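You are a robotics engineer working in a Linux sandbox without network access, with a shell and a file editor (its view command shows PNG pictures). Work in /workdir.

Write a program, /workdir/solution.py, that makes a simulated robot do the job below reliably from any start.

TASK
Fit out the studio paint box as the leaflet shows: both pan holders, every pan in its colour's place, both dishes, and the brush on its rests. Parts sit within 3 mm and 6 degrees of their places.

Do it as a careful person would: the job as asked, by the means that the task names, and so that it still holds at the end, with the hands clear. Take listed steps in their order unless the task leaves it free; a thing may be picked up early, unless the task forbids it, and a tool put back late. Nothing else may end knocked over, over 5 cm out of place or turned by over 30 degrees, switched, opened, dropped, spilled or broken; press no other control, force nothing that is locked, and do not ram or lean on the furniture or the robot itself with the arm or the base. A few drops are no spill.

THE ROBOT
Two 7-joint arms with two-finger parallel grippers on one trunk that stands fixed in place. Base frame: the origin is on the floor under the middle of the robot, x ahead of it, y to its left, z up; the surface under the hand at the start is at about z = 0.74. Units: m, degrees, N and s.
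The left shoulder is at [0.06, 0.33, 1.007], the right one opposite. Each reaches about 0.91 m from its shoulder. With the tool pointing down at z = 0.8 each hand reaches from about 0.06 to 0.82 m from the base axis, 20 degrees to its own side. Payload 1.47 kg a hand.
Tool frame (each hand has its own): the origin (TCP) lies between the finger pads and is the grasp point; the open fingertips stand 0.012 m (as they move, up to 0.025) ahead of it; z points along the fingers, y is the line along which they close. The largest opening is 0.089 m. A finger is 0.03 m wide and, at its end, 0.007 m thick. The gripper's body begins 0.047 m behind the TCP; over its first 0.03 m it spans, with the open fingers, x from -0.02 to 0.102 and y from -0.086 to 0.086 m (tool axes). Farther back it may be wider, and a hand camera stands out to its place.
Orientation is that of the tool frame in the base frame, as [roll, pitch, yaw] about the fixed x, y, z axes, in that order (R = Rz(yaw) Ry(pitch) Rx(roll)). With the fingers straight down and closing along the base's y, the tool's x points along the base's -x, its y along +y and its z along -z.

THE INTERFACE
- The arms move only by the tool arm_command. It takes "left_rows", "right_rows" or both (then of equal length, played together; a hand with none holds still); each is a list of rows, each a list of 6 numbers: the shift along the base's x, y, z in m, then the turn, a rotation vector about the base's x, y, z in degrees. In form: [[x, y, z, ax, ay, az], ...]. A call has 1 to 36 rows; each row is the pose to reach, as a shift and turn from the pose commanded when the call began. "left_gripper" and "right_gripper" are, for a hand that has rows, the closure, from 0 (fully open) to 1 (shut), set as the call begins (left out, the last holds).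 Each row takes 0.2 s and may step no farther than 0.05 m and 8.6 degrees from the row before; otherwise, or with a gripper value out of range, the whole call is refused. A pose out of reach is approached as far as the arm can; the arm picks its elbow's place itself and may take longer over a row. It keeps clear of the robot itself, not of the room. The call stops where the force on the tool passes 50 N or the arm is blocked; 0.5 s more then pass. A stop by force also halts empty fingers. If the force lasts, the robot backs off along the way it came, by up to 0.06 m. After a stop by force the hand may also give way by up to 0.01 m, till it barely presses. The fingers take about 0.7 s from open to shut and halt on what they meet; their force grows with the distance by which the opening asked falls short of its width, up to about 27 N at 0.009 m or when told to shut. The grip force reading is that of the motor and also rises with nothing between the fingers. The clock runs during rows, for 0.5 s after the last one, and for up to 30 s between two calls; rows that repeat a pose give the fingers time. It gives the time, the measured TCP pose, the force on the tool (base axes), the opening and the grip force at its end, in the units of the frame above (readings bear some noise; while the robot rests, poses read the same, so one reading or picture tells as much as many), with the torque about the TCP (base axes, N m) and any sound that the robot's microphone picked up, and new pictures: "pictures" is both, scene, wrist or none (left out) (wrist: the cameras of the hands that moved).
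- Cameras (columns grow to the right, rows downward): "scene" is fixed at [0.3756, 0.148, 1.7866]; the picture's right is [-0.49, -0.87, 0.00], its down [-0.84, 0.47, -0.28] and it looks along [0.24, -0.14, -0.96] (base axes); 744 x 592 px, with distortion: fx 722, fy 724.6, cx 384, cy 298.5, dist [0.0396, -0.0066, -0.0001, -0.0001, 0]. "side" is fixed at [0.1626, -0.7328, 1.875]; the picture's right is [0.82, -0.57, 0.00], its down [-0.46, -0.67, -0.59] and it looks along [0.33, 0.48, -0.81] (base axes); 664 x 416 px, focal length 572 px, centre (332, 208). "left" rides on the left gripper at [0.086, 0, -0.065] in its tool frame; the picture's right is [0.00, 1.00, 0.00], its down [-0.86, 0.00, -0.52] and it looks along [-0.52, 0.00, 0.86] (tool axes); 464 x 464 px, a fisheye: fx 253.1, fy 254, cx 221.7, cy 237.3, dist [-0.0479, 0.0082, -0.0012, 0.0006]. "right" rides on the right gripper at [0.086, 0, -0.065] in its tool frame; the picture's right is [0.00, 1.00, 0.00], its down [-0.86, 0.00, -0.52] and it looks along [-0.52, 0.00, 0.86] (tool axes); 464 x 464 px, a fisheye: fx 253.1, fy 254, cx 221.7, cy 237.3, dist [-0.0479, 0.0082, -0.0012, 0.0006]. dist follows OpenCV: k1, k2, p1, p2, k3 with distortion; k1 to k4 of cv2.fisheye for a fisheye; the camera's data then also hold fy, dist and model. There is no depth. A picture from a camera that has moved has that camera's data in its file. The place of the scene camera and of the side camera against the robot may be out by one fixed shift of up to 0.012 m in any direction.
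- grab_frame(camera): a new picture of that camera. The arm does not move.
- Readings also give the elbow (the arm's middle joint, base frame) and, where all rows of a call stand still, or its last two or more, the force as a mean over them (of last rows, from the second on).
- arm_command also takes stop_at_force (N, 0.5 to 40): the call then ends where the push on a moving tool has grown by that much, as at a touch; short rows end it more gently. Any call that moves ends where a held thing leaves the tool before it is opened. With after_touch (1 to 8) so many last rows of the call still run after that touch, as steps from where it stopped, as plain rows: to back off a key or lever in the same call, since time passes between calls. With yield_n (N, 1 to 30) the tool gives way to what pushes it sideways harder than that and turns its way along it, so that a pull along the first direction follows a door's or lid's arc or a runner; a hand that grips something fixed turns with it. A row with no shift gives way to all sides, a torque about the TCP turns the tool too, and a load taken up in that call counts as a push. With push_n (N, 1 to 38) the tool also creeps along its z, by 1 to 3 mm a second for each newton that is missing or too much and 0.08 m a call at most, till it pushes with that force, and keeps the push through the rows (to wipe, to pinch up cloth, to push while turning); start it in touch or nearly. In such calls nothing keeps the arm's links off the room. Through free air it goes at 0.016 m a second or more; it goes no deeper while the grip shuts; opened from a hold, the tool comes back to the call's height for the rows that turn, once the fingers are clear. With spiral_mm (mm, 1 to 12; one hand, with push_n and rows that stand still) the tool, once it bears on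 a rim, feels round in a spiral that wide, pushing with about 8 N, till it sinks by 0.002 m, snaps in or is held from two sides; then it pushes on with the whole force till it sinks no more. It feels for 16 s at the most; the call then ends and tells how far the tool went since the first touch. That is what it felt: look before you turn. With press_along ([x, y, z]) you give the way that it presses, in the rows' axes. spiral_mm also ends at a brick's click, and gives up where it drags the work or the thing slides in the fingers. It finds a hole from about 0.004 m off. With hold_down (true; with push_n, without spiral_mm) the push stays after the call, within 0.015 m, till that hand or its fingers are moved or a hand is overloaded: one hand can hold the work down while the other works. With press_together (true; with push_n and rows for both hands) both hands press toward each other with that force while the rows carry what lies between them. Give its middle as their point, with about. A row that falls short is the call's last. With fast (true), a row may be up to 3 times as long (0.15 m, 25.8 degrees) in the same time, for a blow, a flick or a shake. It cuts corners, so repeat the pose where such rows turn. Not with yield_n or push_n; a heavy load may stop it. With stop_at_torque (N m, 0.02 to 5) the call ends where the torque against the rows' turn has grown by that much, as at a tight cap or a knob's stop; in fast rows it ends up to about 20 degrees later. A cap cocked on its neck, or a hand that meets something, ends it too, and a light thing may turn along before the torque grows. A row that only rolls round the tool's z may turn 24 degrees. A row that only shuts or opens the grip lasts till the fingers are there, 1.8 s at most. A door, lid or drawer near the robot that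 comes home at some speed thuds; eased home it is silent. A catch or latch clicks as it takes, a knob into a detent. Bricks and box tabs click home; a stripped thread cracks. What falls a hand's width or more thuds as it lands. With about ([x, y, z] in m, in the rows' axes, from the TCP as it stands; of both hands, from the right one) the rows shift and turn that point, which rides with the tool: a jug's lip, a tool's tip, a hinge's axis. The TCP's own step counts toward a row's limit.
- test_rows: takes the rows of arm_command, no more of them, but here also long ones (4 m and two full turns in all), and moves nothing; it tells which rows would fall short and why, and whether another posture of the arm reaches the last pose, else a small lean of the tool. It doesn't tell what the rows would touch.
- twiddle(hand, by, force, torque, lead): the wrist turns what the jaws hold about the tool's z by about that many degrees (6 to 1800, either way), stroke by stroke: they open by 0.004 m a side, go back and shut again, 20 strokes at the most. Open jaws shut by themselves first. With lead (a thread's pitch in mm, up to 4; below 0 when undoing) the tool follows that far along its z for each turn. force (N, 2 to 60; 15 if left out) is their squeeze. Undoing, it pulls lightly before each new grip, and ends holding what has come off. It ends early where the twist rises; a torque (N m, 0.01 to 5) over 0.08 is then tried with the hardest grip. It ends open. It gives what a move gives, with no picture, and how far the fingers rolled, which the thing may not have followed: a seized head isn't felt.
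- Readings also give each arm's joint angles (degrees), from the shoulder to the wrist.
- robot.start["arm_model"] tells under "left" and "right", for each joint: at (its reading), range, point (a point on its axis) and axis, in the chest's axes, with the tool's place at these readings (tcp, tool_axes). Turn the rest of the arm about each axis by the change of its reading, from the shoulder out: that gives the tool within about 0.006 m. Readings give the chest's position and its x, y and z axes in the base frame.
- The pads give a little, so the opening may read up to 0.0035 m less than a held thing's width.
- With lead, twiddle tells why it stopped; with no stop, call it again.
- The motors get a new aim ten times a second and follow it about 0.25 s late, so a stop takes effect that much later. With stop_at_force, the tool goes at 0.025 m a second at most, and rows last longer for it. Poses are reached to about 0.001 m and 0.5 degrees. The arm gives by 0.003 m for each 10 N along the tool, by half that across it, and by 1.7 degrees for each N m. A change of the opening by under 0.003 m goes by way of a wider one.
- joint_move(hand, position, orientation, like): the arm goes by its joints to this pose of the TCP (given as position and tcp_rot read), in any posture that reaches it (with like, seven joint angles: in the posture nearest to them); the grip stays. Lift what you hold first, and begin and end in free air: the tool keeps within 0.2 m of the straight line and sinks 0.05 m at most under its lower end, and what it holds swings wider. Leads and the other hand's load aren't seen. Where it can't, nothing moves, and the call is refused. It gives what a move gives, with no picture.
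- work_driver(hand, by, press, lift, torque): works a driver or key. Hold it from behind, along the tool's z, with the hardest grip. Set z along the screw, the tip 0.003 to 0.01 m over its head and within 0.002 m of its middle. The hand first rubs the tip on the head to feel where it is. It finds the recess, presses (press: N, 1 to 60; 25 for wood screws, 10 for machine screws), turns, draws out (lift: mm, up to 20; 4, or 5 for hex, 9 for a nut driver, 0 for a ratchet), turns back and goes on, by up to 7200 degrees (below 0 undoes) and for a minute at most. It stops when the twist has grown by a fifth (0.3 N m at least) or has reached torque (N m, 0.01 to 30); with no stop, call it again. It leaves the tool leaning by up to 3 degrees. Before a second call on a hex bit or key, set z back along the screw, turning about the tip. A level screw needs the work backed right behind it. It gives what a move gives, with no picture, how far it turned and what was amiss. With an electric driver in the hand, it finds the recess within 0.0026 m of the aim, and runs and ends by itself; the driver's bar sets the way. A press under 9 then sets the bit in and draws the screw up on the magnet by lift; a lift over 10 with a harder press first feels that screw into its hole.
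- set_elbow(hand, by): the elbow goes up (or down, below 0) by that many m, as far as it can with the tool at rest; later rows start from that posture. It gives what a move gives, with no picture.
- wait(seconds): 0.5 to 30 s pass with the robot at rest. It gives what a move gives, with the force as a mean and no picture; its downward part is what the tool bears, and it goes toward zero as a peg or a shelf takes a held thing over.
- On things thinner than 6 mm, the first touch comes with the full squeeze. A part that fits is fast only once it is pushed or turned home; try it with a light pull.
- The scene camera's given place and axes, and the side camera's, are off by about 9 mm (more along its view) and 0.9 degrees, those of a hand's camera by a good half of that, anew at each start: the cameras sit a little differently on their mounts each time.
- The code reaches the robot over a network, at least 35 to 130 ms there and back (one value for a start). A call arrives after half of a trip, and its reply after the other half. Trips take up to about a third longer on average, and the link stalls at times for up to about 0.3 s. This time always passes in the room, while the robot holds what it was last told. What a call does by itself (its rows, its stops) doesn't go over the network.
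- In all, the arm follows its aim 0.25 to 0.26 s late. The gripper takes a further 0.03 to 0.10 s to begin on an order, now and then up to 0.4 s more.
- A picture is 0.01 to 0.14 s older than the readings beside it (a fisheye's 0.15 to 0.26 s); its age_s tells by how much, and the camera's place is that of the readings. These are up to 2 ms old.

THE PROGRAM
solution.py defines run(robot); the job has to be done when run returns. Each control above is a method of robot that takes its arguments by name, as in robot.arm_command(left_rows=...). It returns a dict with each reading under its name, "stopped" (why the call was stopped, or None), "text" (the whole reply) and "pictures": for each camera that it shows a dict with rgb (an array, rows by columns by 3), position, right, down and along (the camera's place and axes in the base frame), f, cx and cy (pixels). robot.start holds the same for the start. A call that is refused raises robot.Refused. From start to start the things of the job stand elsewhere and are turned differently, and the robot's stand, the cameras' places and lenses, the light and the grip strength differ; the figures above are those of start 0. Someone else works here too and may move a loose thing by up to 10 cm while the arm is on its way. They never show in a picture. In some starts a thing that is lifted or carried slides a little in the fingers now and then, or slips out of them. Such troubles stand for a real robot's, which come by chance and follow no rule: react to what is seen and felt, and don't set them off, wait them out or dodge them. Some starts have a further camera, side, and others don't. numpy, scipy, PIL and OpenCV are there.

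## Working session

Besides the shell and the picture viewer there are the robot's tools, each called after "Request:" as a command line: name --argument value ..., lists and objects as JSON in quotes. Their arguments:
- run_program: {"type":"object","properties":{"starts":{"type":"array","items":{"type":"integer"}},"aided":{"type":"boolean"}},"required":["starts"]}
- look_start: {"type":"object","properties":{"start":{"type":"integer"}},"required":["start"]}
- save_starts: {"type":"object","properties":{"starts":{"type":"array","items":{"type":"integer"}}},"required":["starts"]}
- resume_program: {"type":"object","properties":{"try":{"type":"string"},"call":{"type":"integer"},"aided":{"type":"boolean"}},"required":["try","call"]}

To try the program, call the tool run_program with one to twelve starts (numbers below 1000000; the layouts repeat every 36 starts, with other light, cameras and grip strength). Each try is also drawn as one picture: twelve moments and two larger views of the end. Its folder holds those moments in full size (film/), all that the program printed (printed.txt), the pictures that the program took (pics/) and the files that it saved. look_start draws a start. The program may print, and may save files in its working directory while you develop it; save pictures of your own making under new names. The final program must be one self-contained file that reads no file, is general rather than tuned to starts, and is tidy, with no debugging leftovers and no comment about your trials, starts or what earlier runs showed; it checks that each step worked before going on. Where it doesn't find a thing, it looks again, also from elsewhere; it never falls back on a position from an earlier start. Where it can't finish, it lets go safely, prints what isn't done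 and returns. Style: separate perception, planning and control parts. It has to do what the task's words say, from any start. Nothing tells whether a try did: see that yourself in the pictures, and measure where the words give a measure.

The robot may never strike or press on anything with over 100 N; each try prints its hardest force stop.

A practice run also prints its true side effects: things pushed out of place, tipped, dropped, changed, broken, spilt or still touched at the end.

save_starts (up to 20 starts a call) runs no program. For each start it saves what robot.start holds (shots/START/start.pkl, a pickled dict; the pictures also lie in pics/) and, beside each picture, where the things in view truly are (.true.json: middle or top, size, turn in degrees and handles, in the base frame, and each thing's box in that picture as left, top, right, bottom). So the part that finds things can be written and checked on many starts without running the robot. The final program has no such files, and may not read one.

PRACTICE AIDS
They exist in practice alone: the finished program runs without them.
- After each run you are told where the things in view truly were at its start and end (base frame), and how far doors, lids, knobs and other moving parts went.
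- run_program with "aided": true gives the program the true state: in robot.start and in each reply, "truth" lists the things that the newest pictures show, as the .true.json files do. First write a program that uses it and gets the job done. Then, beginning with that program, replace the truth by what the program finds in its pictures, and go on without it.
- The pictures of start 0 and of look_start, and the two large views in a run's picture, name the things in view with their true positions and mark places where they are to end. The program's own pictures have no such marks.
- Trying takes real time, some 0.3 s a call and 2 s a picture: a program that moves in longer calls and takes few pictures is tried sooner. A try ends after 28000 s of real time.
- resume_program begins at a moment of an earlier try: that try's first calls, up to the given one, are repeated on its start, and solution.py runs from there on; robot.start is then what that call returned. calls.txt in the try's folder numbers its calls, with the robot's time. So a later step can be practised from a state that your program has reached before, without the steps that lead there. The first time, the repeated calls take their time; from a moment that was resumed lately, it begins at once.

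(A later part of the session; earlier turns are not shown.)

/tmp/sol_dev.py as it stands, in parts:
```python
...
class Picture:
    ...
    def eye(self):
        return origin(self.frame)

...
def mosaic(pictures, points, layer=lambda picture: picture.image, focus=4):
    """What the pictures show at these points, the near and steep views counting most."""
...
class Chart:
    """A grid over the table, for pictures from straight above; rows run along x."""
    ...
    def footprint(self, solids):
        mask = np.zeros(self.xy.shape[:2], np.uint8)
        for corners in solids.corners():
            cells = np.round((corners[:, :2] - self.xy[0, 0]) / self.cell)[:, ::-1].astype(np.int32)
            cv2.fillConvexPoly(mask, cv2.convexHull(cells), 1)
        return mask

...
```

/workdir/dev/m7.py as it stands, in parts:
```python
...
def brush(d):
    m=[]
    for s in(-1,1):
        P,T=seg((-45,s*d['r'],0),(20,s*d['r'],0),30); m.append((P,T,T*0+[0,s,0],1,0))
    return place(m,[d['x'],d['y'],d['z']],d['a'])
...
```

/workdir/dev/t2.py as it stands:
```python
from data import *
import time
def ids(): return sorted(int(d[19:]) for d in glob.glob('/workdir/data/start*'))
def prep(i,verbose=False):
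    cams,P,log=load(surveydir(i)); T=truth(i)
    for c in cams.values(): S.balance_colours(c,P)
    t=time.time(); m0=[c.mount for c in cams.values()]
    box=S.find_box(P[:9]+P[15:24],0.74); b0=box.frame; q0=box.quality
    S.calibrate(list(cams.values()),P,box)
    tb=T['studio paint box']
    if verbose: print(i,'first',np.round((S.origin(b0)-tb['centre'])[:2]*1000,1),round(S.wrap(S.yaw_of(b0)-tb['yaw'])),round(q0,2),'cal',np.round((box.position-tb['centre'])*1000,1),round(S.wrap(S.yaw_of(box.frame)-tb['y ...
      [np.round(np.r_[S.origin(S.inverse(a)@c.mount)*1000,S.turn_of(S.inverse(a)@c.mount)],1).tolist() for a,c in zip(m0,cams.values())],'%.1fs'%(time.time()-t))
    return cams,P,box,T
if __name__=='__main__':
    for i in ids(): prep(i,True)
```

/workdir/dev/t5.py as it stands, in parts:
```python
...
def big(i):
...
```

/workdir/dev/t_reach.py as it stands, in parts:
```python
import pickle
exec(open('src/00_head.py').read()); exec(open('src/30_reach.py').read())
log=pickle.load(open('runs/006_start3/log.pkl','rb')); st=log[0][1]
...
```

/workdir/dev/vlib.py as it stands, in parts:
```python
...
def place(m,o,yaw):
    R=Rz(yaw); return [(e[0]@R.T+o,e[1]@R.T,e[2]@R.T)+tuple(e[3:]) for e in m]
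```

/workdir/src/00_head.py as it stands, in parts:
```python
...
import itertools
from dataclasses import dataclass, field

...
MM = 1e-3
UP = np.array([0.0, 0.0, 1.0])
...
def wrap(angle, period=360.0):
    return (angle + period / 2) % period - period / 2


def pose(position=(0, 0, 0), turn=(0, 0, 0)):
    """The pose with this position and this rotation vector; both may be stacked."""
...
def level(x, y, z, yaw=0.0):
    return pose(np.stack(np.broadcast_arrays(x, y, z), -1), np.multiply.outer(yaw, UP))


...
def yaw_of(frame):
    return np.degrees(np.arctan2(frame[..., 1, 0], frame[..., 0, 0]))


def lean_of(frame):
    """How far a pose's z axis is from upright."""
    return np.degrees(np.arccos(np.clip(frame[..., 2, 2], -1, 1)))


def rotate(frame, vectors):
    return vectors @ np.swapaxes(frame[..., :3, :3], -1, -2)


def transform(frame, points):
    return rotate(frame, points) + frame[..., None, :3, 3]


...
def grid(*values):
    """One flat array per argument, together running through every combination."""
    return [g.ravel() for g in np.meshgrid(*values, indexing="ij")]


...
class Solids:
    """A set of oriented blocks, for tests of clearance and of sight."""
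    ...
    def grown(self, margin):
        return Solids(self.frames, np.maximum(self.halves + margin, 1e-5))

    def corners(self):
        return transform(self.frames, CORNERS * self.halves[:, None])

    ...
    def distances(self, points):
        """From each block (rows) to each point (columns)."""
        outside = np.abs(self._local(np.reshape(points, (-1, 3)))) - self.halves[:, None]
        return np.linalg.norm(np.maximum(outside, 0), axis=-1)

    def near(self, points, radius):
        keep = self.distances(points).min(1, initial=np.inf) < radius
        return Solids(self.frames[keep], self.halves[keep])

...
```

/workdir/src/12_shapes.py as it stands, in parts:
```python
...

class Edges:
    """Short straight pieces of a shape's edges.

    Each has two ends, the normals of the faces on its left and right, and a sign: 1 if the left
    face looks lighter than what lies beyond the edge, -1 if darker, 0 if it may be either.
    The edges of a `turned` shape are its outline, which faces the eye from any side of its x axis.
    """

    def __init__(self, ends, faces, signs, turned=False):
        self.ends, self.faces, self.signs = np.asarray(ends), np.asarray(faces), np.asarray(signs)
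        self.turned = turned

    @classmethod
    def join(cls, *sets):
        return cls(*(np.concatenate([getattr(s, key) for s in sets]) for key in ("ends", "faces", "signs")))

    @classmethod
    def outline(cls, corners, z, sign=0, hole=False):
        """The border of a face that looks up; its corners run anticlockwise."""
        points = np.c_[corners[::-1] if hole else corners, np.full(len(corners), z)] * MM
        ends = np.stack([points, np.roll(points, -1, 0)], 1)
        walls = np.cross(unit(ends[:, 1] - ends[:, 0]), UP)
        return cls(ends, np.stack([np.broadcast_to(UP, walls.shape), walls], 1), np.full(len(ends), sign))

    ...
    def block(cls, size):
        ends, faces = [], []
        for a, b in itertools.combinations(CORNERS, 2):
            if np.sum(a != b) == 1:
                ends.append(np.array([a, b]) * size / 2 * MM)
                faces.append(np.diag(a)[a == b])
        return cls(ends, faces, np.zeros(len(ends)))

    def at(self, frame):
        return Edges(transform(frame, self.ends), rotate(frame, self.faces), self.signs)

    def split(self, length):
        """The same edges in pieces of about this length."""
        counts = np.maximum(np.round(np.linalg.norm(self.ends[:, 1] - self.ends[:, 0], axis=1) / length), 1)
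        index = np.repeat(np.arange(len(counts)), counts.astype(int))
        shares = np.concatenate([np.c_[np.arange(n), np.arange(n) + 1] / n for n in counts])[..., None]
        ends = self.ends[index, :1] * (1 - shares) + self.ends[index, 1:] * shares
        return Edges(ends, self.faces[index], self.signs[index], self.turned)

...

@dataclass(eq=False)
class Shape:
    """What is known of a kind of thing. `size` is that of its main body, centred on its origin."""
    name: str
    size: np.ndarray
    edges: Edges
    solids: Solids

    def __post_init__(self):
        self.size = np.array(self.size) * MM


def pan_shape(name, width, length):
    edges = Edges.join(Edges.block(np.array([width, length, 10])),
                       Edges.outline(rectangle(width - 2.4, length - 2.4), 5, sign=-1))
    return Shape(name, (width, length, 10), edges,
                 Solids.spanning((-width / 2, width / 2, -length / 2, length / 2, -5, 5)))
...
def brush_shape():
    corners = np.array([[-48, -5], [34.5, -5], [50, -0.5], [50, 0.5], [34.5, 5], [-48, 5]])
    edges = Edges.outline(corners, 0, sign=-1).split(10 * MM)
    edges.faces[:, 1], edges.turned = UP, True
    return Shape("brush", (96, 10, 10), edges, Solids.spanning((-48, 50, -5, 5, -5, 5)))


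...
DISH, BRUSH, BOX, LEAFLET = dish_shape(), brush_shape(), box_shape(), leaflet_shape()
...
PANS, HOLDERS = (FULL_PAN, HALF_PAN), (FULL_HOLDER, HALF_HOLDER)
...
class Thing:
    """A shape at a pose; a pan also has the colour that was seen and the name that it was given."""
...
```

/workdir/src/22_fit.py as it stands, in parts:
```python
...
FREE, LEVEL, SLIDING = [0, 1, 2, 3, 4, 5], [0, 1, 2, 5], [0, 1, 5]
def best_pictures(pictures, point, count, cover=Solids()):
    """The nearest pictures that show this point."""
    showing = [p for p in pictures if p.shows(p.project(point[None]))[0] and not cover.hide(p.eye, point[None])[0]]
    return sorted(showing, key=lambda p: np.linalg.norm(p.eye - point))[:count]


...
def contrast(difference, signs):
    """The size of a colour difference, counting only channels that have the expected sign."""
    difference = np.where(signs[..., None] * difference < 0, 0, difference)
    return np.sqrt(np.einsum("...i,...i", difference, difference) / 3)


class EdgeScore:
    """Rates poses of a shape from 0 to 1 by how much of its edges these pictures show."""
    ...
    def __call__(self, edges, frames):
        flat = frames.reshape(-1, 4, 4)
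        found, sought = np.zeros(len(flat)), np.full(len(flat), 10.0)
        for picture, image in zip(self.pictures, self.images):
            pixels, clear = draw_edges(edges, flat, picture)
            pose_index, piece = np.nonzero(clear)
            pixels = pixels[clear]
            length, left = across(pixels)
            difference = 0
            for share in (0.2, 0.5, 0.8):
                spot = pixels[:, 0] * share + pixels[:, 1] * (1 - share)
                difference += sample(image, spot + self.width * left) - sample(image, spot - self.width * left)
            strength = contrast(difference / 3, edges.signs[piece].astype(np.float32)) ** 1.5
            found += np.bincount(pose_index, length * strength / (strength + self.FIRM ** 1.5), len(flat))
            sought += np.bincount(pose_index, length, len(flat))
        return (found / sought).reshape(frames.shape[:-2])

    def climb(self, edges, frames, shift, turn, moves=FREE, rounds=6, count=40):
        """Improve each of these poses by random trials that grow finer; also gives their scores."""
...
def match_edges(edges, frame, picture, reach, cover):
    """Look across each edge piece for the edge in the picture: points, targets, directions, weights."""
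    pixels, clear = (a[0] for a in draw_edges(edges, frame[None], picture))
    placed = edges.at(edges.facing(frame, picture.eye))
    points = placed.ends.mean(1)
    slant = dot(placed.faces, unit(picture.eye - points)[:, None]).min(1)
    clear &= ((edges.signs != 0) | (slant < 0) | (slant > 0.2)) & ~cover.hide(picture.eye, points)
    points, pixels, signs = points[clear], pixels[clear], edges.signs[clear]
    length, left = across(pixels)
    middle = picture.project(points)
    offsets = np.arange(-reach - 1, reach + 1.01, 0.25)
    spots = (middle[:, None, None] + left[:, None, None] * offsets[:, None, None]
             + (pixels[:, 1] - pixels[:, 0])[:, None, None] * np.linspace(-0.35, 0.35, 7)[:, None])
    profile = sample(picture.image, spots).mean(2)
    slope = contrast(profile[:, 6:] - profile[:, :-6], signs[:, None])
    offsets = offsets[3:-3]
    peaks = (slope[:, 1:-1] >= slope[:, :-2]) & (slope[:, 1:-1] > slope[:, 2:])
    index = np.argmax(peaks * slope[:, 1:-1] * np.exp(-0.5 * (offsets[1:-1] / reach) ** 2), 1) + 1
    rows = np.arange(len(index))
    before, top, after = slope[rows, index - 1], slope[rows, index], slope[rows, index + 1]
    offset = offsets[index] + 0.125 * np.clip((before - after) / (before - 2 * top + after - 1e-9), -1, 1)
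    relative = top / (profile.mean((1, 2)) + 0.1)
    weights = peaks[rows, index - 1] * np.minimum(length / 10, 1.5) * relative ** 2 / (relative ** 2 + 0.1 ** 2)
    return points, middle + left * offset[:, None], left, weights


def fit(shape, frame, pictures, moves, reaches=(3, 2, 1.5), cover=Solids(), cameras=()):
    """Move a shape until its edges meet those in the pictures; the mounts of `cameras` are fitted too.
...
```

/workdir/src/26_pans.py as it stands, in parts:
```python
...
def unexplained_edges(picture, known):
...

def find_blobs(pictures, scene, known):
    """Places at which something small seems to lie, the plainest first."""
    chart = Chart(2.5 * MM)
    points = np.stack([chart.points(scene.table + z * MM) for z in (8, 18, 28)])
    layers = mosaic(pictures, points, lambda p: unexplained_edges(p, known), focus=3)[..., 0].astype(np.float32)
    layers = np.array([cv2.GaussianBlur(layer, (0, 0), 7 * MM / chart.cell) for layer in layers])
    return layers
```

View /workdir/v/a.png

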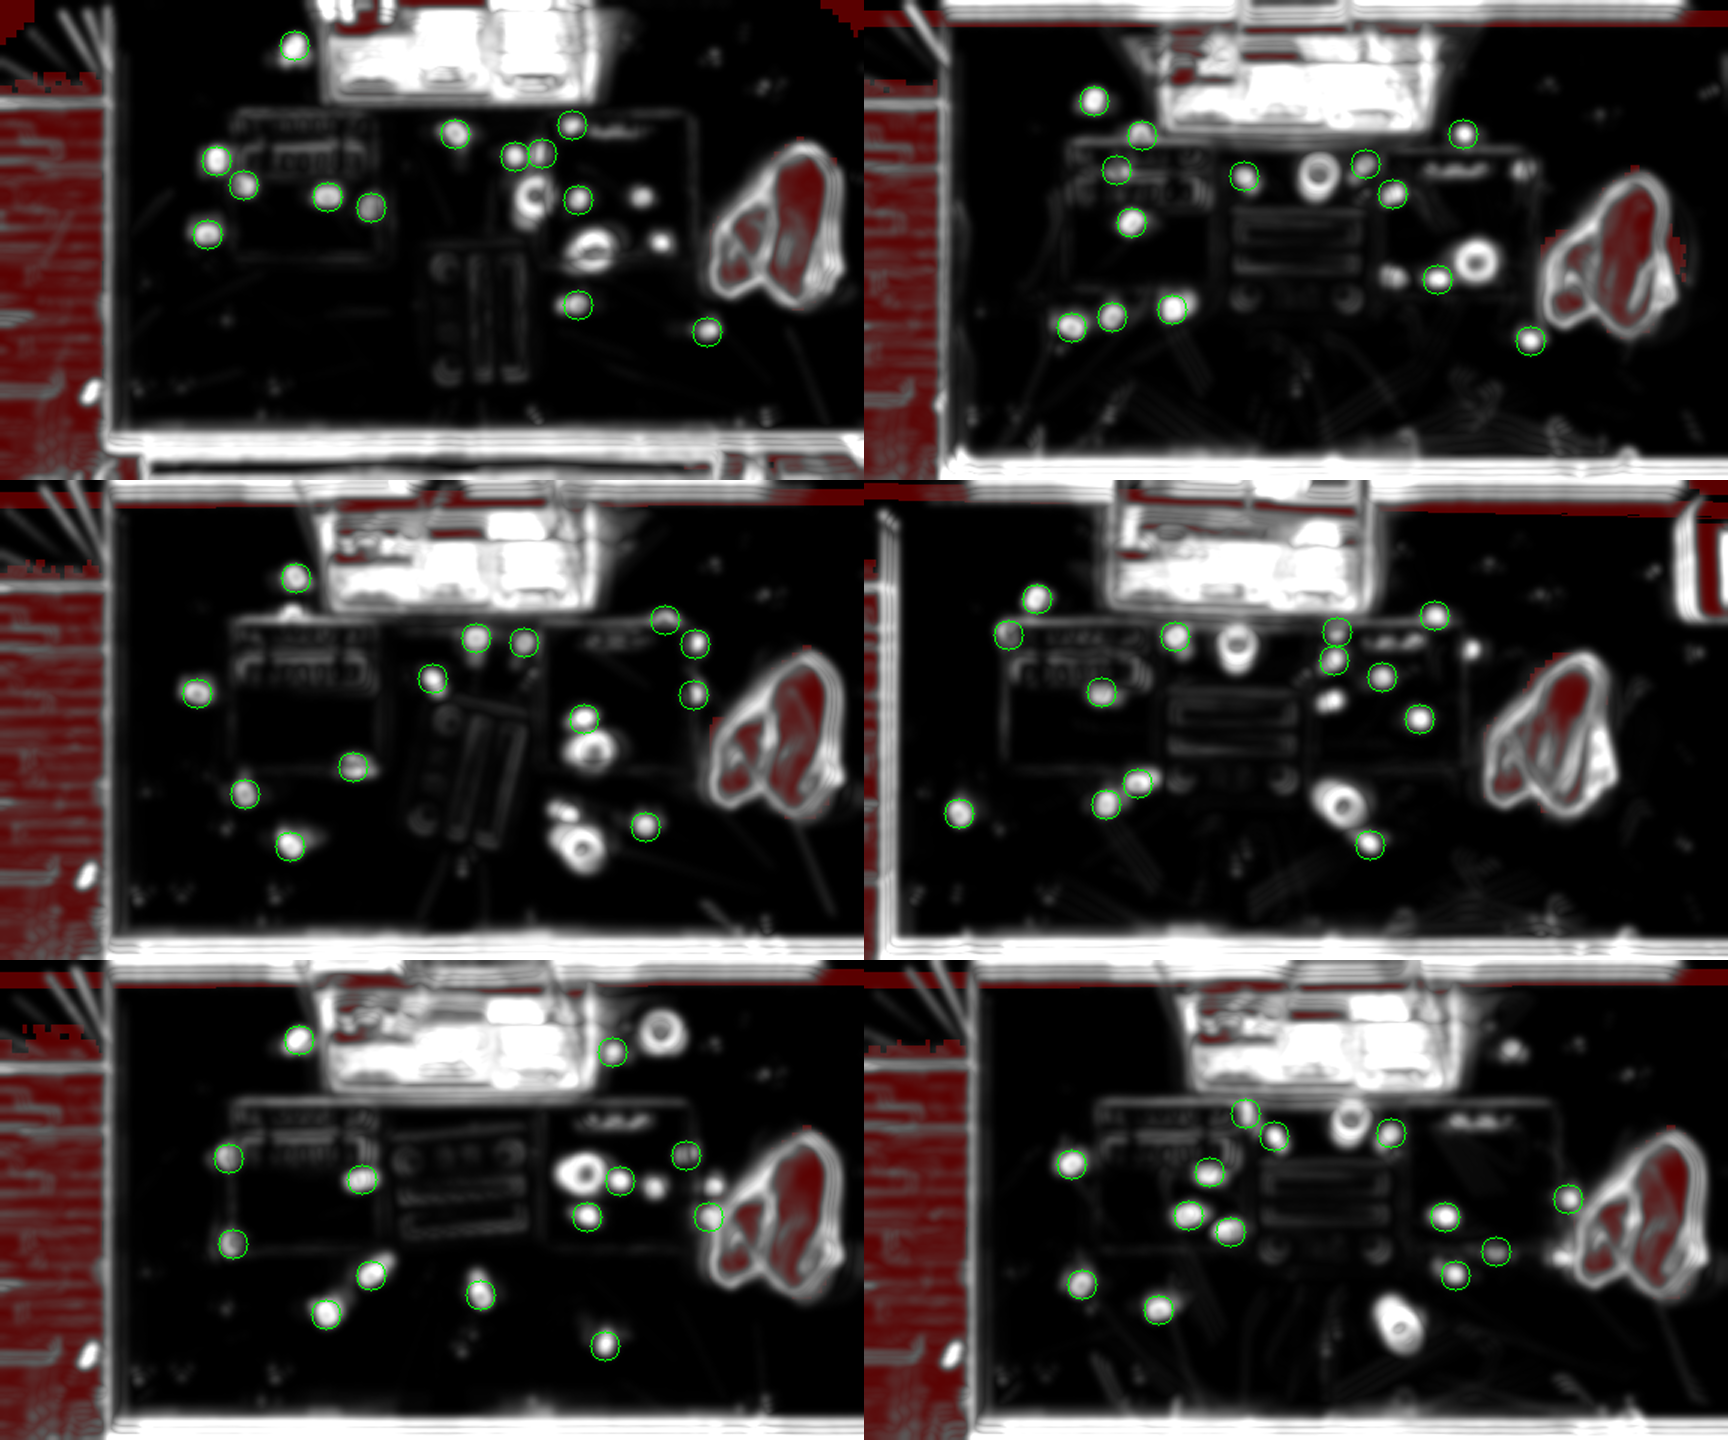

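```bash
cd /workdir; python3 - <<'E'
p='src/12_shapes.py'; s=open(p).read()
a=s.index('class Edges:'); b=s.index('    @classmethod\n    def join(cls, *sets)')
s=s[:a]+'''@dataclass(eq=False)
class Edges:
    """Short straight pieces of a shape's edges.

    Each has two ends, the normals of the faces on its left and right, and a sign: 1 if the left
    face looks lighter than what lies beyond the edge, -1 if darker, 0 if it may be either.
    `channels` mixes the colours in which that is judged. The edges of a `turned` shape are its
    outline, which faces the eye from any side of its x axis.
    """
    ends: np.ndarray
    faces: np.ndarray
    signs: np.ndarray
    channels: np.ndarray = field(default_factory=lambda: np.eye(3, dtype=np.float32))
    turned: bool = False

'''+s[b:]
s=s.replace('return cls(ends, faces, np.zeros(len(ends)))','return cls(np.array(ends), np.array(faces), np.zeros(len(ends)))')
s=s.replace('return Edges(transform(frame, self.ends), rotate(frame, self.faces), self.signs)','return replace(self, ends=transform(frame, self.ends), faces=rotate(frame, self.faces))')
s=s.replace('return Edges(ends, self.faces[index], self.signs[index], self.turned)','return replace(self, ends=ends, faces=self.faces[index], signs=self.signs[index])')
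s=s.replace('''    edges = Edges.outline(corners, 0, sign=-1).split(10 * MM)
    edges.faces[:, 1], edges.turned = UP, True
''','''    golden = np.array([[1.0], [0.0], [-1.0]], np.float32)
    edges = replace(Edges.outline(corners, 0, sign=1), channels=golden, turned=True).split(10 * MM)
''')
open(p,'w').write(s)
p='src/00_head.py'; s=open(p).read(); s=s.replace('import dataclass, field','import dataclass, field, replace'); open(p,'w').write(s)
p='src/22_fit.py'; s=open(p).read()
s=s.replace('''difference, difference) / 3)''','''difference, difference) / difference.shape[-1])''')
s=s.replace('contrast(difference / 3, edges','contrast(difference @ edges.channels / 3, edges').replace('contrast(profile[:, 6:] - profile[:, :-6], signs','contrast((profile[:, 6:] - profile[:, :-6]) @ edges.channels, signs')
open(p,'w').write(s)
p='src/26_pans.py'; s=open(p).read()
s=s[:s.index('def find_blobs')]+'''class Novelty:
    """A chart of unexplained edges at a few heights, and the blobs and rings that stand out in it."""

    def __init__(self, pictures, scene, known):
        self.chart = Chart(2.5 * MM)
        self.heights = scene.table + np.array([8, 18, 28]) * MM
        points = np.stack([self.chart.points(z) for z in self.heights])
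        layers = mosaic(pictures, points, lambda p: unexplained_edges(p, known), focus=3)
        self.layers = layers[..., 0].astype(np.float32)
        self.open = self.chart.footprint(Solids.join([scene.leaflet.solids, scene.clutter.grown(-2 * MM)])) == 0

    def _peaks(self, responses, least, most):
        best = np.max(responses, 0) * self.open
        rows, columns = np.nonzero((best > least) & (best == cv2.dilate(best, np.ones((9, 9)))))
        order = np.argsort(-best[rows, columns])[:most]
        return [np.r_[self.chart.xy[r, c], self.heights[np.argmax(responses, 0)[r, c]]]
                for r, c in zip(rows[order], columns[order])]

    def blobs(self):
        responses = []
        for layer in self.layers:
            smooth = cv2.GaussianBlur(layer, (0, 0), 8 * MM / self.chart.cell)
            xx, xy, yy = (cv2.Sobel(smooth, -1, *way) for way in ((2, 0), (1, 1), (0, 2)))
            responses.append(-(xx + yy) / 2 - np.hypot((xx - yy) / 2, xy))
        return self._peaks(responses, 0.012, 45)

    def rings(self):
        radius = np.hypot(*np.mgrid[-18:19, -18:19]) * self.chart.cell - DISH.size[0] / 2
        rim, outside = np.abs(radius + 2 * MM) < 4 * MM, np.abs(radius - 13 * MM) < 4 * MM
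        return self._peaks([cv2.filter2D(layer, -1, rim / rim.sum() - outside / outside.sum()) for layer in self.layers],
                           0.15, 6)


def search(shape, frames, rough, fine, keep=5):
    """The best matches that can be reached from these guesses, with their scores."""
    frames = frames[np.argsort(-rough(shape.edges, frames))[:keep]]
    frames, _ = rough.climb(shape.edges, frames, 1.2 * MM, 7, rounds=3, count=30)
    return fine.climb(shape.edges, frames, 0.7 * MM, 4, rounds=4, count=30)


def match_dish(place, pictures, scene):
    views = best_pictures(pictures, place, 5)
    x, y, z = grid(np.arange(-10, 11, 2.5) * MM, np.arange(-10, 11, 2.5) * MM, np.arange(11, 30, 3) * MM)
    fine = EdgeScore(views)
    frames, scores = search(DISH, level(place[0] + x, place[1] + y, scene.table + z), EdgeScore(views, 2.0), fine)
    frame, _ = fit(DISH, frames[scores.argmax()], views, FREE[:5])
    return Thing(DISH, frame, fine(DISH.edges, frame))


def pan_guesses(shape, place, floors):
    """Ways in which a pan can rest near a place: on any face, and leaning where there is a step."""
    lies = [(0, 0, 0), (0, 90, 0), (0, -90, 0), (90, 0, 0), (-90, 0, 0)]
    rests = [(lie, floor) for lie in lies for floor in floors]
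    if len(floors) > 1:
        rests += [(lie, floor) for lie in ((25, 0, 0), (-25, 0, 0), (0, 33, 0), (0, -33, 0)) for floor in floors[:-1]]
    x, y, yaw = grid(np.arange(-6, 7, 3) * MM, np.arange(-6, 7, 3) * MM, np.arange(0, 180, 15))
    lying = [(pose(turn=lie), floor) for lie, floor in rests]
    return np.concatenate([level(place[0] + x, place[1] + y, floor + depth_below(shape, lie), yaw) @ lie
                           for lie, floor in lying])


def depth_below(shape, frame):
    """How far a shape's body reaches below its origin at this pose."""
    return np.abs(frame[..., 2, :3]) @ shape.size / 2


def match_pan(place, pictures, scene, cover):
    views = best_pictures(pictures, place, 5, cover.near(place, 0.15))
    rough, fine = EdgeScore(views, 2.0), EdgeScore(views)
    found = []
    for shape in PANS:
        frames, scores = search(shape, pan_guesses(shape, place, scene.floors(place, 18 * MM)), rough, fine, keep=8)
        found.append(Thing(shape, frames[scores.argmax()], scores.max()))
    return found


'''
open(p,'w').write(s)
E
cat > dev/t6.py <<'E'
from t5 import *
def floors(sc):
    def f(place,r):
        s=S.Solids.join([t.solids for t in sc.mats+[sc.box]]); tops=s.corners()[...,2].max(1)
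        pts=np.c_[np.tile(place[:2],(len(s),1)),tops]; d=np.diag(s.distances(pts))
        return np.unique(np.round(np.r_[sc.table,tops[d<r]],4))
    return f
if __name__=='__main__':
  for i in [int(a) for a in sys.argv[1:]] or ids():
    P,sc,T=big(i); sc.floors=floors(sc); t=time.time()
    N=S.Novelty(P,sc,[sc.box,sc.brush]+sc.mats+sc.holders+sc.stands)
    D=[S.match_dish(p,P,sc) for p in N.rings()]
    print(i,'brush',np.round(sc.brush.position*1000,1),round(S.yaw_of(sc.brush.frame),1),round(S.lean_of(sc.brush.frame),1),'dishes',[(np.round(d.position*1000).tolist(),round(S.lean_of(d.frame)),round(float(d.quality),2)) for d in D])
    D=sorted(D,key=lambda d:-d.quality)[:2]
    B=[b for b in N.blobs() if all(np.linalg.norm((b-d.position)[:2])>.03 for d in D)]; cover=S.Solids.join([t.solids for t in [sc.box,sc.leaflet]+sc.holders+D])
    good=[];other=[];seen=set()
    for b in B:
        r=S.match_pan(b,P,sc,cover); r.sort(key=lambda t:-t.quality); a=r[0]
        n=min((t for t in T.values() if t['name'].endswith('pan')),key=lambda t:np.linalg.norm(a.position-t['centre']))
        e=(a.position-n['centre'])*1000+[0,0,1]
        if np.linalg.norm(e)<15:
            seen.add(n['name']); ok=a.shape.name in n['name'] and np.abs(e).max()<1.6 and abs(S.lean_of(a.frame)-n['tilt'])<8 and (abs(S.wrap(S.yaw_of(a.frame)-n['yaw'],180))<4 or n['tilt']>60)
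            if ok: good.append('%d/%d'%(a.quality*100,r[1].quality*100))
            else: print('   BAD',n['name'],a.shape.name,np.round(e,1),'lean',round(S.lean_of(a.frame)),n['tilt'],'yaw',round(S.wrap(S.yaw_of(a.frame)-n['yaw'],180)),'q %.2f %.2f'%(a.quality,r[1].quality))
        else: other.append((round(a.quality*100),a.shape.name[0],np.round(a.position*1000).astype(int).tolist(),round(S.lean_of(a.frame))))
    other.sort(reverse=True); print('   good',' '.join(good),'missed',[n for n in T if n.endswith('pan') and n not in seen]); print('   other',len(other),other[:5],'%.1fs'%(time.time()-t))
E
cd dev; rm ../data/*/big.pkl; (python3 t6.py 0 3 4 6 > /tmp/a.txt & python3 t6.py 9 19 26 29 > /tmp/b.txt; wait); cat /tmp/a.txt /tmp/b.txt
```

```text
0 brush [ 782.1 -311.4  758.4] -89.9 3.1 dishes [([511.0, -384.0, 750.0], 1, 0.58), ([488.0, -279.0, 750.0], 0, 0.54), ([254.0, -721.0, 754.0], 25, 0.21), ([990.0, 598.0, 750.0], 42, 0.12), ([239.0, -461.0, 771.0], 14, 0.18), ([687.0, 160.0, 757.0], 17, 0.25)]
   BAD brown half pan half pan [ 0.6  0.5 -1.2] lean 16 0 yaw -83 q 0.75 0.64
   BAD blue half pan half pan [ 2.2  0.3 -0.1] lean 102 0 yaw 43 q 0.52 0.35
   BAD yellow full pan half pan [-1.4 -1.7  2.8] lean 15 0 yaw 29 q 0.64 0.60
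   BAD gold half pan half pan [ 0.4 -0.6 -1. ] lean 11 0 yaw -4 q 0.66 0.50
   BAD yellow full pan full pan [-0.2  1.3 -0.2] lean 18 0 yaw 0 q 0.74 0.69
   BAD cream half pan half pan [ 1.3 -3.3 -3.7] lean 89 0 yaw 78 q 0.62 0.50
   BAD purple full pan half pan [5.4 6.  0.1] lean 23 0 yaw 20 q 0.54 0.47
   BAD orange full pan full pan [ 4.3  2.6 -0.2] lean 22 0 yaw -4 q 0.48 0.44
   BAD green full pan half pan [4.5 4.1 0.5] lean 13 0 yaw -14 q 0.65 0.60
   BAD red full pan full pan [-1.6 -0.7  2.2] lean 19 0 yaw -8 q 0.72 0.60
   BAD pink full pan full pan [-1.  -2.7 -3.4] lean 95 0 yaw 39 q 0.54 0.51
   BAD red full pan full pan [-0.3  1.5  0. ] lean 19 0 yaw 13 q 0.72 0.63
   BAD pink full pan half pan [8.6 2.6 3.9] lean 110 0 yaw -53 q 0.56 0.51
   BAD pink full pan full pan [-0.4  2.8 -3.3] lean 105 0 yaw 7 q 0.52 0.45
   BAD cream half pan half pan [ 1.7 -3.5 -3.4] lean 90 0 yaw 88 q 0.63 0.50
   BAD purple full pan half pan [-5.1 -3.5  1.4] lean 7 0 yaw 68 q 0.53 0.44
   BAD blue full pan half pan [-1.5  8.2  0.5] lean 102 0 yaw -89 q 0.44 0.44
   BAD red full pan full pan [ 2.7 -0.3 -1. ] lean 22 0 yaw 11 q 0.65 0.62
   BAD pink full pan half pan [9.8 3.7 0.6] lean 91 0 yaw -49 q 0.56 0.52
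   BAD orange full pan full pan [-0.3 -2.8  0.1] lean 19 0 yaw -1 q 0.59 0.57
   BAD blue full pan full pan [ 2.5 -0.   0.3] lean 17 0 yaw 7 q 0.61 0.53
   BAD red full pan half pan [ 0.6 -6.2 -0.7] lean 13 0 yaw -14 q 0.69 0.53
   BAD green full pan full pan [ 2.2 -3.8 -0.6] lean 8 0 yaw 34 q 0.55 0.52
   good 65/52 72/58 missed []
   other 20 [(72, 'h', [574, -441, 749], 89), (57, 'h', [638, -322, 754], 93), (54, 'h', [244, -722, 744], 17), (53, 'h', [331, 583, 745], 84), (52, 'f', [1001, 626, 752], 85)] 8.7s
3 brush [ 742.6 -280.9  759.9] -91.4 1.3 dishes [([603.0, -280.0, 759.0], 1, 0.76), ([212.0, 580.0, 747.0], 6, 0.18), ([566.0, -383.0, 759.0], 1, 0.71), ([208.0, -554.0, 752.0], 6, 0.25), ([197.0, -506.0, 746.0], 6, 0.23), ([208.0, 457.0, 752.0], 13, 0.27)]
   BAD green half pan half pan [ 0.5  2.4 -0.4] lean 12 0 yaw -89 q 0.62 0.48
   BAD gold half pan half pan [-0.6  0.4  0.7] lean 11 0 yaw 1 q 0.66 0.51
   BAD teal half pan half pan [ 2.1 -2.7 -4.3] lean 77 0 yaw 7 q 0.65 0.54
   BAD brown half pan half pan [-0.7 -0.8  0.9] lean 14 0 yaw -11 q 0.73 0.59
   BAD purple full pan half pan [-5.3 -0.3  1.6] lean 4 0 yaw 13 q 0.59 0.53
   BAD red full pan half pan [ 0.5 -8.1  0.6] lean 90 0 yaw 36 q 0.60 0.59
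   BAD green full pan half pan [ 1.6 -5.1 -0.3] lean 79 0 yaw 12 q 0.58 0.55
   BAD red full pan full pan [1.6 7.  2. ] lean 26 0 yaw -25 q 0.61 0.61
   BAD blue full pan full pan [3.8 4.2 0. ] lean 16 0 yaw 68 q 0.55 0.54
   BAD yellow full pan half pan [-1.9 -5.8  4.9] lean 63 0 yaw 28 q 0.62 0.59
   BAD cream half pan half pan [-1.3  4.4 -0.5] lean 99 0 yaw -90 q 0.49 0.38
   BAD green full pan half pan [-1.1  8.7 -1.5] lean 29 0 yaw 88 q 0.62 0.57
   BAD pink full pan full pan [ 5.1 -1.   3.6] lean 112 0 yaw -12 q 0.60 0.55
   BAD pink full pan half pan [2.4 9.2 0.1] lean 102 0 yaw 29 q 0.53 0.50
   BAD blue full pan half pan [-3.   7.3  0.9] lean 80 0 yaw 7 q 0.61 0.54
   BAD purple full pan full pan [ 2.8  0.9 -2.7] lean 9 0 yaw 1 q 0.65 0.63
   BAD purple full pan half pan [ 5.9  0.8 -1.2] lean 7 0 yaw -2 q 0.62 0.54
   BAD yellow full pan half pan [ 3.6 10.5 -6.4] lean 92 0 yaw -32 q 0.62 0.56
   BAD orange full pan half pan [5.3 3.2 7.8] lean 48 90 yaw -13 q 0.83 0.79
   good 53/38 74/70 missed []
   other 23 [(76, 'h', [701, 6, 744], 16), (63, 'f', [223, 554, 751], 112), (63, 'f', [217, 558, 747], 108), (63, 'f', [197, 579, 741], 25), (59, 'h', [664, -340, 753], 88)] 6.8s
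4 brush [ 782.  -311.3  758.9] -89.8 3.4 dishes [([579.0, -268.0, 760.0], 1, 0.69), ([670.0, -173.0, 750.0], 0, 0.72), ([1001.0, 173.0, 769.0], 6, 0.52), ([251.0, -723.0, 746.0], 20, 0.17), ([256.0, -713.0, 761.0], 21, 0.16), ([969.0, 154.0, 768.0], 12, 0.27)]
   BAD green half pan half pan [ 0.1 -0.4  0.3] lean 9 0 yaw 2 q 0.62 0.45
   BAD blue half pan half pan [ 0.2 -1.5  3.5] lean 104 0 yaw -70 q 0.62 0.50
   BAD red full pan half pan [-1.   0.6  3.2] lean 14 0 yaw 7 q 0.76 0.72
   BAD brown half pan half pan [0.3 0.4 1.2] lean 11 0 yaw 1 q 0.73 0.56
   BAD red full pan half pan [0.2 0.4 3.6] lean 25 0 yaw 8 q 0.77 0.73
   BAD teal half pan half pan [ 0.4 -0.2  2.8] lean 4 0 yaw 1 q 0.71 0.57
   BAD yellow full pan half pan [ 4.5  0.5 -1.1] lean 15 0 yaw 12 q 0.64 0.62
   BAD orange full pan full pan [ 2.4 -3.8 -8.6] lean 88 0 yaw -60 q 0.59 0.59
   BAD cream half pan half pan [1.2 4.3 3.3] lean 106 0 yaw 41 q 0.60 0.50
   BAD green full pan half pan [1.7 8.3 0.8] lean 98 0 yaw 20 q 0.52 0.51
   BAD yellow full pan full pan [-1.8  0.6  2.3] lean 17 0 yaw -3 q 0.63 0.61
   BAD yellow full pan full pan [-0.2  0.4  1.1] lean 11 0 yaw -1 q 0.68 0.64
   BAD blue full pan full pan [ 2.2 -7.6  3.2] lean 80 0 yaw -2 q 0.54 0.50
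   BAD pink full pan half pan [ 0.5  8.5 -1.7] lean 113 0 yaw -75 q 0.58 0.50
   BAD orange full pan half pan [-5.7 -5.9 -4.3] lean 115 0 yaw 5 q 0.55 0.54
   BAD blue full pan half pan [4.5 4.1 0.1] lean 23 0 yaw 32 q 0.64 0.59
   BAD pink full pan half pan [ 0.3 -7.9  1.1] lean 115 0 yaw -80 q 0.58 0.50
   BAD green full pan full pan [ 0.  -0.3 -0.5] lean 14 0 yaw 6 q 0.66 0.63
   BAD blue full pan full pan [ 4.6  0.7 -3. ] lean 9 0 yaw -23 q 0.57 0.57
   BAD pink full pan half pan [ 0.9 -9.6  1. ] lean 112 0 yaw -60 q 0.54 0.49
   BAD purple full pan full pan [-0.2  1.7 -1.6] lean 20 0 yaw -1 q 0.53 0.50
   good 77/64 missed []
   other 21 [(74, 'h', [591, -384, 752], 12), (58, 'h', [671, -355, 750], 97), (56, 'h', [253, 469, 751], 72), (56, 'f', [243, -719, 744], 20), (52, 'h', [342, 568, 748], 78)] 6.1s
6 brush [ 718.3 -269.1  760.4] -90.5 1.0 dishes [([705.0, -39.0, 750.0], 1, 0.72), ([560.0, -300.0, 758.0], 1, 0.69), ([199.0, 575.0, 770.0], 22, 0.38), ([201.0, -551.0, 746.0], 10, 0.22), ([202.0, -50.0, 747.0], 19, 0.31), ([986.0, -60.0, 755.0], 7, 0.26)]
   BAD gold half pan half pan [ 1.4 -0.1 -2.6] lean 26 0 yaw 90 q 0.60 0.44
   BAD brown half pan half pan [ 1.2 -0.5 -0.2] lean 19 0 yaw 4 q 0.70 0.57
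   BAD green half pan half pan [-0.7  0.2  0.9] lean 17 0 yaw -3 q 0.62 0.49
   BAD teal half pan half pan [ 0.8  0.8 -0.2] lean 13 0 yaw 1 q 0.59 0.46
   BAD pink full pan full pan [-6.1 -5.4 -3.9] lean 94 0 yaw 4 q 0.66 0.61
   BAD yellow full pan full pan [0.7 1.6 0.2] lean 14 0 yaw 0 q 0.67 0.65
   BAD blue full pan full pan [2.  3.7 0.3] lean 17 0 yaw 5 q 0.60 0.55
   BAD orange full pan full pan [2.4 6.2 2.4] lean 100 0 yaw -89 q 0.58 0.57
   BAD blue full pan full pan [-1.1 -2.3 -0.3] lean 14 0 yaw 4 q 0.66 0.63
   BAD cream half pan half pan [-2.9  1.9 -0.4] lean 106 0 yaw 81 q 0.47 0.35
   BAD green full pan full pan [-0.1  0.1 -0.2] lean 16 0 yaw 1 q 0.75 0.65
   BAD green full pan full pan [1.1 0.  1.2] lean 9 0 yaw 0 q 0.73 0.64
   BAD green full pan full pan [ 0.5 -0.9  0.7] lean 22 0 yaw 16 q 0.71 0.56
   BAD orange full pan half pan [ 9.3 -7.2 -0.3] lean 89 0 yaw -24 q 0.56 0.47
   BAD green full pan full pan [ 2.5 -2.4  3.4] lean 18 0 yaw -17 q 0.69 0.57
   BAD red full pan half pan [ 4.9 -3.7 -0.4] lean 19 0 yaw 20 q 0.59 0.55
   BAD orange full pan half pan [11.4 -2.7 -3.5] lean 92 0 yaw 53 q 0.60 0.57
   BAD purple full pan full pan [3.  5.7 4.9] lean 79 0 yaw 5 q 0.54 0.52
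   BAD red full pan half pan [-0.7  5.3  2.5] lean 83 0 yaw 82 q 0.58 0.55
   BAD purple full pan half pan [4.7 0.6 0.3] lean 11 0 yaw -2 q 0.69 0.57
   BAD pink full pan full pan [-1.9 12.8  2.8] lean 9 0 yaw -58 q 0.75 0.72
   BAD cream half pan half pan [ 0.9 -0.1  5.5] lean 104 0 yaw 6 q 0.42 0.35
   good 52/37 72/65 missed []
   other 21 [(63, 'h', [714, -378, 754], 12), (58, 'h', [537, -163, 748], 84), (58, 'f', [583, -308, 758], 86), (55, 'f', [193, 575, 743], 19), (54, 'h', [794, -205, 745], 80)] 6.9s
9 brush [ 731.7 -311.5  759.5] -90.0 1.4 dishes [([382.0, -251.0, 750.0], 0, 0.59), ([544.0, -268.0, 759.0], 1, 0.69), ([992.0, 63.0, 766.0], 12, 0.5), ([993.0, 183.0, 764.0], 10, 0.28), ([213.0, -579.0, 754.0], 22, 0.2), ([987.0, 34.0, 749.0], 4, 0.0)]
   BAD yellow full pan half pan [ 4.8  4.  -0.2] lean 11 0 yaw -14 q 0.61 0.59
   BAD green half pan half pan [0.1 0.2 0.2] lean 8 0 yaw 2 q 0.63 0.51
   BAD brown half pan half pan [ 0.9  0.4 -1.3] lean 12 0 yaw -2 q 0.76 0.61
   BAD red full pan half pan [6.1 3.5 0. ] lean 14 0 yaw -25 q 0.68 0.64
   BAD gold half pan half pan [-0.9 -0.2  0.6] lean 30 0 yaw -87 q 0.61 0.49
   BAD pink full pan full pan [-1.4 -4.3 -1.1] lean 101 35 yaw -57 q 0.64 0.62
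   BAD purple full pan half pan [ 3.2 11.1  0.2] lean 96 0 yaw 9 q 0.56 0.53
   BAD blue half pan half pan [ 3.1 -2.3  0.9] lean 106 0 yaw -55 q 0.52 0.40
   BAD red full pan half pan [-1.  -3.5  1.8] lean 12 0 yaw -46 q 0.65 0.64
   BAD blue full pan half pan [4.9 2.3 1.2] lean 2 0 yaw -10 q 0.65 0.57
   BAD red full pan half pan [-1.8 -2.4 -0.3] lean 12 0 yaw -58 q 0.64 0.59
   BAD yellow full pan full pan [ 4.  -4.7  3.4] lean 105 0 yaw 40 q 0.60 0.59
   BAD purple full pan full pan [ 0.  -6.2  0.1] lean 20 0 yaw -1 q 0.48 0.44
   BAD cream half pan half pan [-0.5 -2.3 -2. ] lean 99 0 yaw -4 q 0.55 0.40
   BAD green full pan full pan [-0.2  0.8  0.2] lean 14 0 yaw 3 q 0.72 0.61
   BAD pink full pan half pan [ 7.3 -0.6 -2.5] lean 109 35 yaw 90 q 0.60 0.54
   BAD blue full pan full pan [ 1.1 -5.4  3.3] lean 86 0 yaw 61 q 0.54 0.51
   BAD blue full pan half pan [-4.2 -1.3  0.4] lean 3 0 yaw -11 q 0.62 0.58
   BAD cream half pan half pan [-0.8 -2.2 -2.2] lean 99 0 yaw 9 q 0.55 0.43
   good 67/56 71/65 missed ['grey half pan']
   other 21 [(77, 'h', [439, -230, 745], 16), (73, 'h', [440, -230, 744], 17), (67, 'h', [775, 232, 747], 16), (62, 'f', [191, -458, 745], 15), (54, 'f', [892, 161, 750], 110)] 7.2s
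19 brush [ 731.7 -161.1  759.7] -90.0 0.0 dishes [([722.0, 97.0, 750.0], 1, 0.68), ([454.0, -79.0, 750.0], 1, 0.59), ([1006.0, 38.0, 758.0], 20, 0.42), ([1006.0, 11.0, 747.0], 22, 0.28), ([999.0, -151.0, 764.0], 13, 0.23), ([988.0, -77.0, 756.0], 10, 0.26)]
   BAD teal half pan half pan [-0.5  0.5  4.1] lean 124 0 yaw 0 q 0.65 0.48
   BAD blue full pan half pan [  2.2 -10.4   1.9] lean 108 0 yaw -42 q 0.59 0.52
   BAD orange full pan full pan [ 4.9 -1.   2.1] lean 80 0 yaw -70 q 0.52 0.47
   BAD yellow full pan half pan [-2.5  2.   1.8] lean 13 0 yaw 22 q 0.61 0.57
   BAD green half pan half pan [ 1.  -0.2 -0.1] lean 9 0 yaw 1 q 0.57 0.45
   BAD cream half pan half pan [ 2.3 -0.7 -4.3] lean 91 0 yaw 89 q 0.58 0.53
   BAD brown half pan half pan [-0.4 -0.3  0.1] lean 22 0 yaw -7 q 0.71 0.53
   BAD blue half pan half pan [-0.4 -0.1  5.5] lean 98 0 yaw 27 q 0.62 0.56
   BAD yellow full pan half pan [ 4.5 -1.2  1.8] lean 17 0 yaw 9 q 0.63 0.58
   BAD gold half pan half pan [-1.4 -2.5  5.6] lean 83 0 yaw -16 q 0.57 0.50
   BAD red full pan full pan [2.8 0.4 0.5] lean 13 0 yaw 3 q 0.68 0.60
   BAD green full pan half pan [ 1.8 -3.8  0.4] lean 7 0 yaw 12 q 0.64 0.64
   BAD green full pan half pan [-2.3  3.   2.1] lean 5 0 yaw 14 q 0.60 0.58
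   BAD orange full pan full pan [ 2.2 -2.8  0.4] lean 108 0 yaw -11 q 0.56 0.52
   BAD orange full pan full pan [-1.   0.2 -1.5] lean 16 0 yaw -7 q 0.65 0.59
   BAD green full pan half pan [-3.8  4.4 -0.9] lean 12 0 yaw 24 q 0.52 0.48
   BAD red full pan half pan [-5.   0.8 -0.4] lean 17 0 yaw 5 q 0.70 0.65
   BAD red full pan full pan [-0.7  0.8 -0.3] lean 8 0 yaw -2 q 0.72 0.67
   BAD pink full pan half pan [-5.9 -3.9  1. ] lean 103 0 yaw 39 q 0.53 0.50
   BAD pink full pan full pan [0.2 8.9 4. ] lean 94 0 yaw 44 q 0.53 0.53
   BAD blue full pan half pan [-1.   5.5 -1.9] lean 18 0 yaw -1 q 0.62 0.56
   good  missed ['purple full pan']
   other 24 [(73, 'h', [631, -61, 754], 105), (71, 'h', [715, -293, 749], 89), (54, 'h', [567, -508, 745], 78), (53, 'f', [203, -546, 745], 12), (51, 'f', [942, 695, 756], 84)] 6.5s
26 brush [ 732.  -311.4  759.8] -90.2 1.0 dishes [([876.0, -381.0, 750.0], 1, 0.65), ([640.0, -253.0, 759.0], 1, 0.76), ([210.0, -567.0, 753.0], 11, 0.27), ([204.0, 446.0, 748.0], 17, 0.32), ([202.0, -446.0, 746.0], 18, 0.31), ([193.0, 504.0, 743.0], 4, 0.2)]
   BAD blue full pan half pan [8.3 4.4 0.8] lean 105 0 yaw 58 q 0.65 0.55
   BAD brown half pan half pan [0.3 0.9 1.8] lean 10 0 yaw 1 q 0.72 0.60
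   BAD yellow full pan half pan [-0.1  2.1  3.9] lean 19 0 yaw 12 q 0.74 0.71
   BAD orange full pan half pan [ 3.5 -8.1 -0.5] lean 104 0 yaw -84 q 0.59 0.50
   BAD green full pan full pan [ 0.2  1.  -0.4] lean 9 0 yaw 0 q 0.79 0.72
   BAD gold half pan half pan [-0.  -0.   0.8] lean 3 0 yaw 4 q 0.65 0.54
   BAD teal half pan half pan [ 1.2 -0.3 -1.4] lean 87 0 yaw -42 q 0.73 0.60
   BAD green full pan half pan [-1.1  7.9 -4.8] lean 27 0 yaw -3 q 0.65 0.59
   BAD yellow full pan half pan [0.1 0.8 2.8] lean 17 0 yaw 7 q 0.75 0.74
   BAD orange full pan full pan [-0.5  1.1 -2.3] lean 12 0 yaw 2 q 0.69 0.67
   BAD red full pan full pan [-2.3 -3.6  0.7] lean 28 0 yaw 29 q 0.63 0.51
   BAD red full pan half pan [6.7 2.  0.8] lean 13 0 yaw 19 q 0.65 0.62
   BAD cream half pan half pan [ 3.7 -5.1 -8.7] lean 55 0 yaw -48 q 0.56 0.49
   BAD purple full pan full pan [ 1.1  4.1 -3.2] lean 99 21 yaw -69 q 0.61 0.57
   BAD red full pan full pan [-2.1 -0.  -1.7] lean 13 0 yaw 4 q 0.73 0.66
   BAD blue half pan half pan [ 2.9 -2.1 -1.3] lean 87 0 yaw -37 q 0.57 0.46
   BAD blue full pan half pan [-5.7 -2.3 -2.1] lean 20 0 yaw 4 q 0.66 0.59
   BAD pink full pan full pan [-2.7  0.9 -1.7] lean 42 36 yaw 2 q 0.59 0.55
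   BAD cream half pan half pan [ 1.4  2.  -3.2] lean 101 0 yaw -59 q 0.59 0.47
   good 62/49 missed []
   other 25 [(74, 'h', [619, -470, 744], 4), (67, 'f', [190, -458, 744], 16), (62, 'h', [619, -376, 753], 94), (58, 'f', [229, -545, 749], 113), (56, 'f', [204, 474, 746], 30)] 6.1s
29 brush [ 731.9 -311.4  760.2] -90.0 1.4 dishes [([384.0, -175.0, 750.0], 0, 0.57), ([730.0, -93.0, 751.0], 1, 0.68), ([199.0, -549.0, 749.0], 3, 0.21), ([999.0, 77.0, 760.0], 12, 0.35), ([987.0, 34.0, 749.0], 4, 0.0), ([200.0, 446.0, 745.0], 14, 0.31)]
   BAD teal half pan half pan [-0.1 -2.7  1.5] lean 102 0 yaw 35 q 0.65 0.49
   BAD gold half pan half pan [-0.2 -0.7  0.1] lean 13 0 yaw 2 q 0.71 0.50
   BAD green half pan half pan [0.5 1.6 1.6] lean 16 0 yaw 0 q 0.64 0.48
   BAD pink full pan half pan [ 3.7 -8.4  1.8] lean 110 0 yaw -90 q 0.57 0.46
   BAD brown half pan half pan [-0.5 -0.7 -1.3] lean 21 0 yaw 89 q 0.70 0.55
   BAD yellow full pan full pan [0.3 1.  0.1] lean 9 0 yaw 5 q 0.74 0.62
   BAD orange full pan half pan [-0.8  7.1  1.6] lean 64 0 yaw 81 q 0.53 0.45
   BAD green full pan full pan [ 0.1  3.8 -0.2] lean 106 0 yaw 22 q 0.60 0.59
   BAD orange full pan full pan [ 0.4 -3.  -0.6] lean 17 0 yaw 2 q 0.59 0.53
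   BAD green full pan full pan [-2.5 -5.   4.2] lean 82 0 yaw 8 q 0.62 0.56
   BAD pink full pan half pan [ 0.9 10.8 -4.2] lean 121 0 yaw -26 q 0.56 0.51
   BAD blue full pan half pan [-1.5  4.6  0.1] lean 12 0 yaw -5 q 0.61 0.59
   BAD purple full pan full pan [1.6 0.5 2. ] lean 8 0 yaw 1 q 0.64 0.61
   BAD pink full pan half pan [-3.5  9.1 -1.3] lean 108 0 yaw 26 q 0.53 0.49
   BAD purple full pan full pan [ 0.7  4.  -0.7] lean 15 0 yaw 32 q 0.54 0.50
   BAD blue full pan full pan [ 1.6 -1.4  2.1] lean 9 0 yaw 1 q 0.70 0.63
   BAD purple full pan full pan [-1.8  1.4 -0.9] lean 15 0 yaw 11 q 0.59 0.58
   good 55/47 82/74 80/73 missed ['cream half pan']
   other 23 [(77, 'f', [201, -544, 752], 73), (65, 'h', [502, -443, 745], 19), (63, 'h', [501, -446, 744], 85), (59, 'f', [214, -532, 753], 76), (54, 'h', [851, -359, 744], 12)] 6.1s
```

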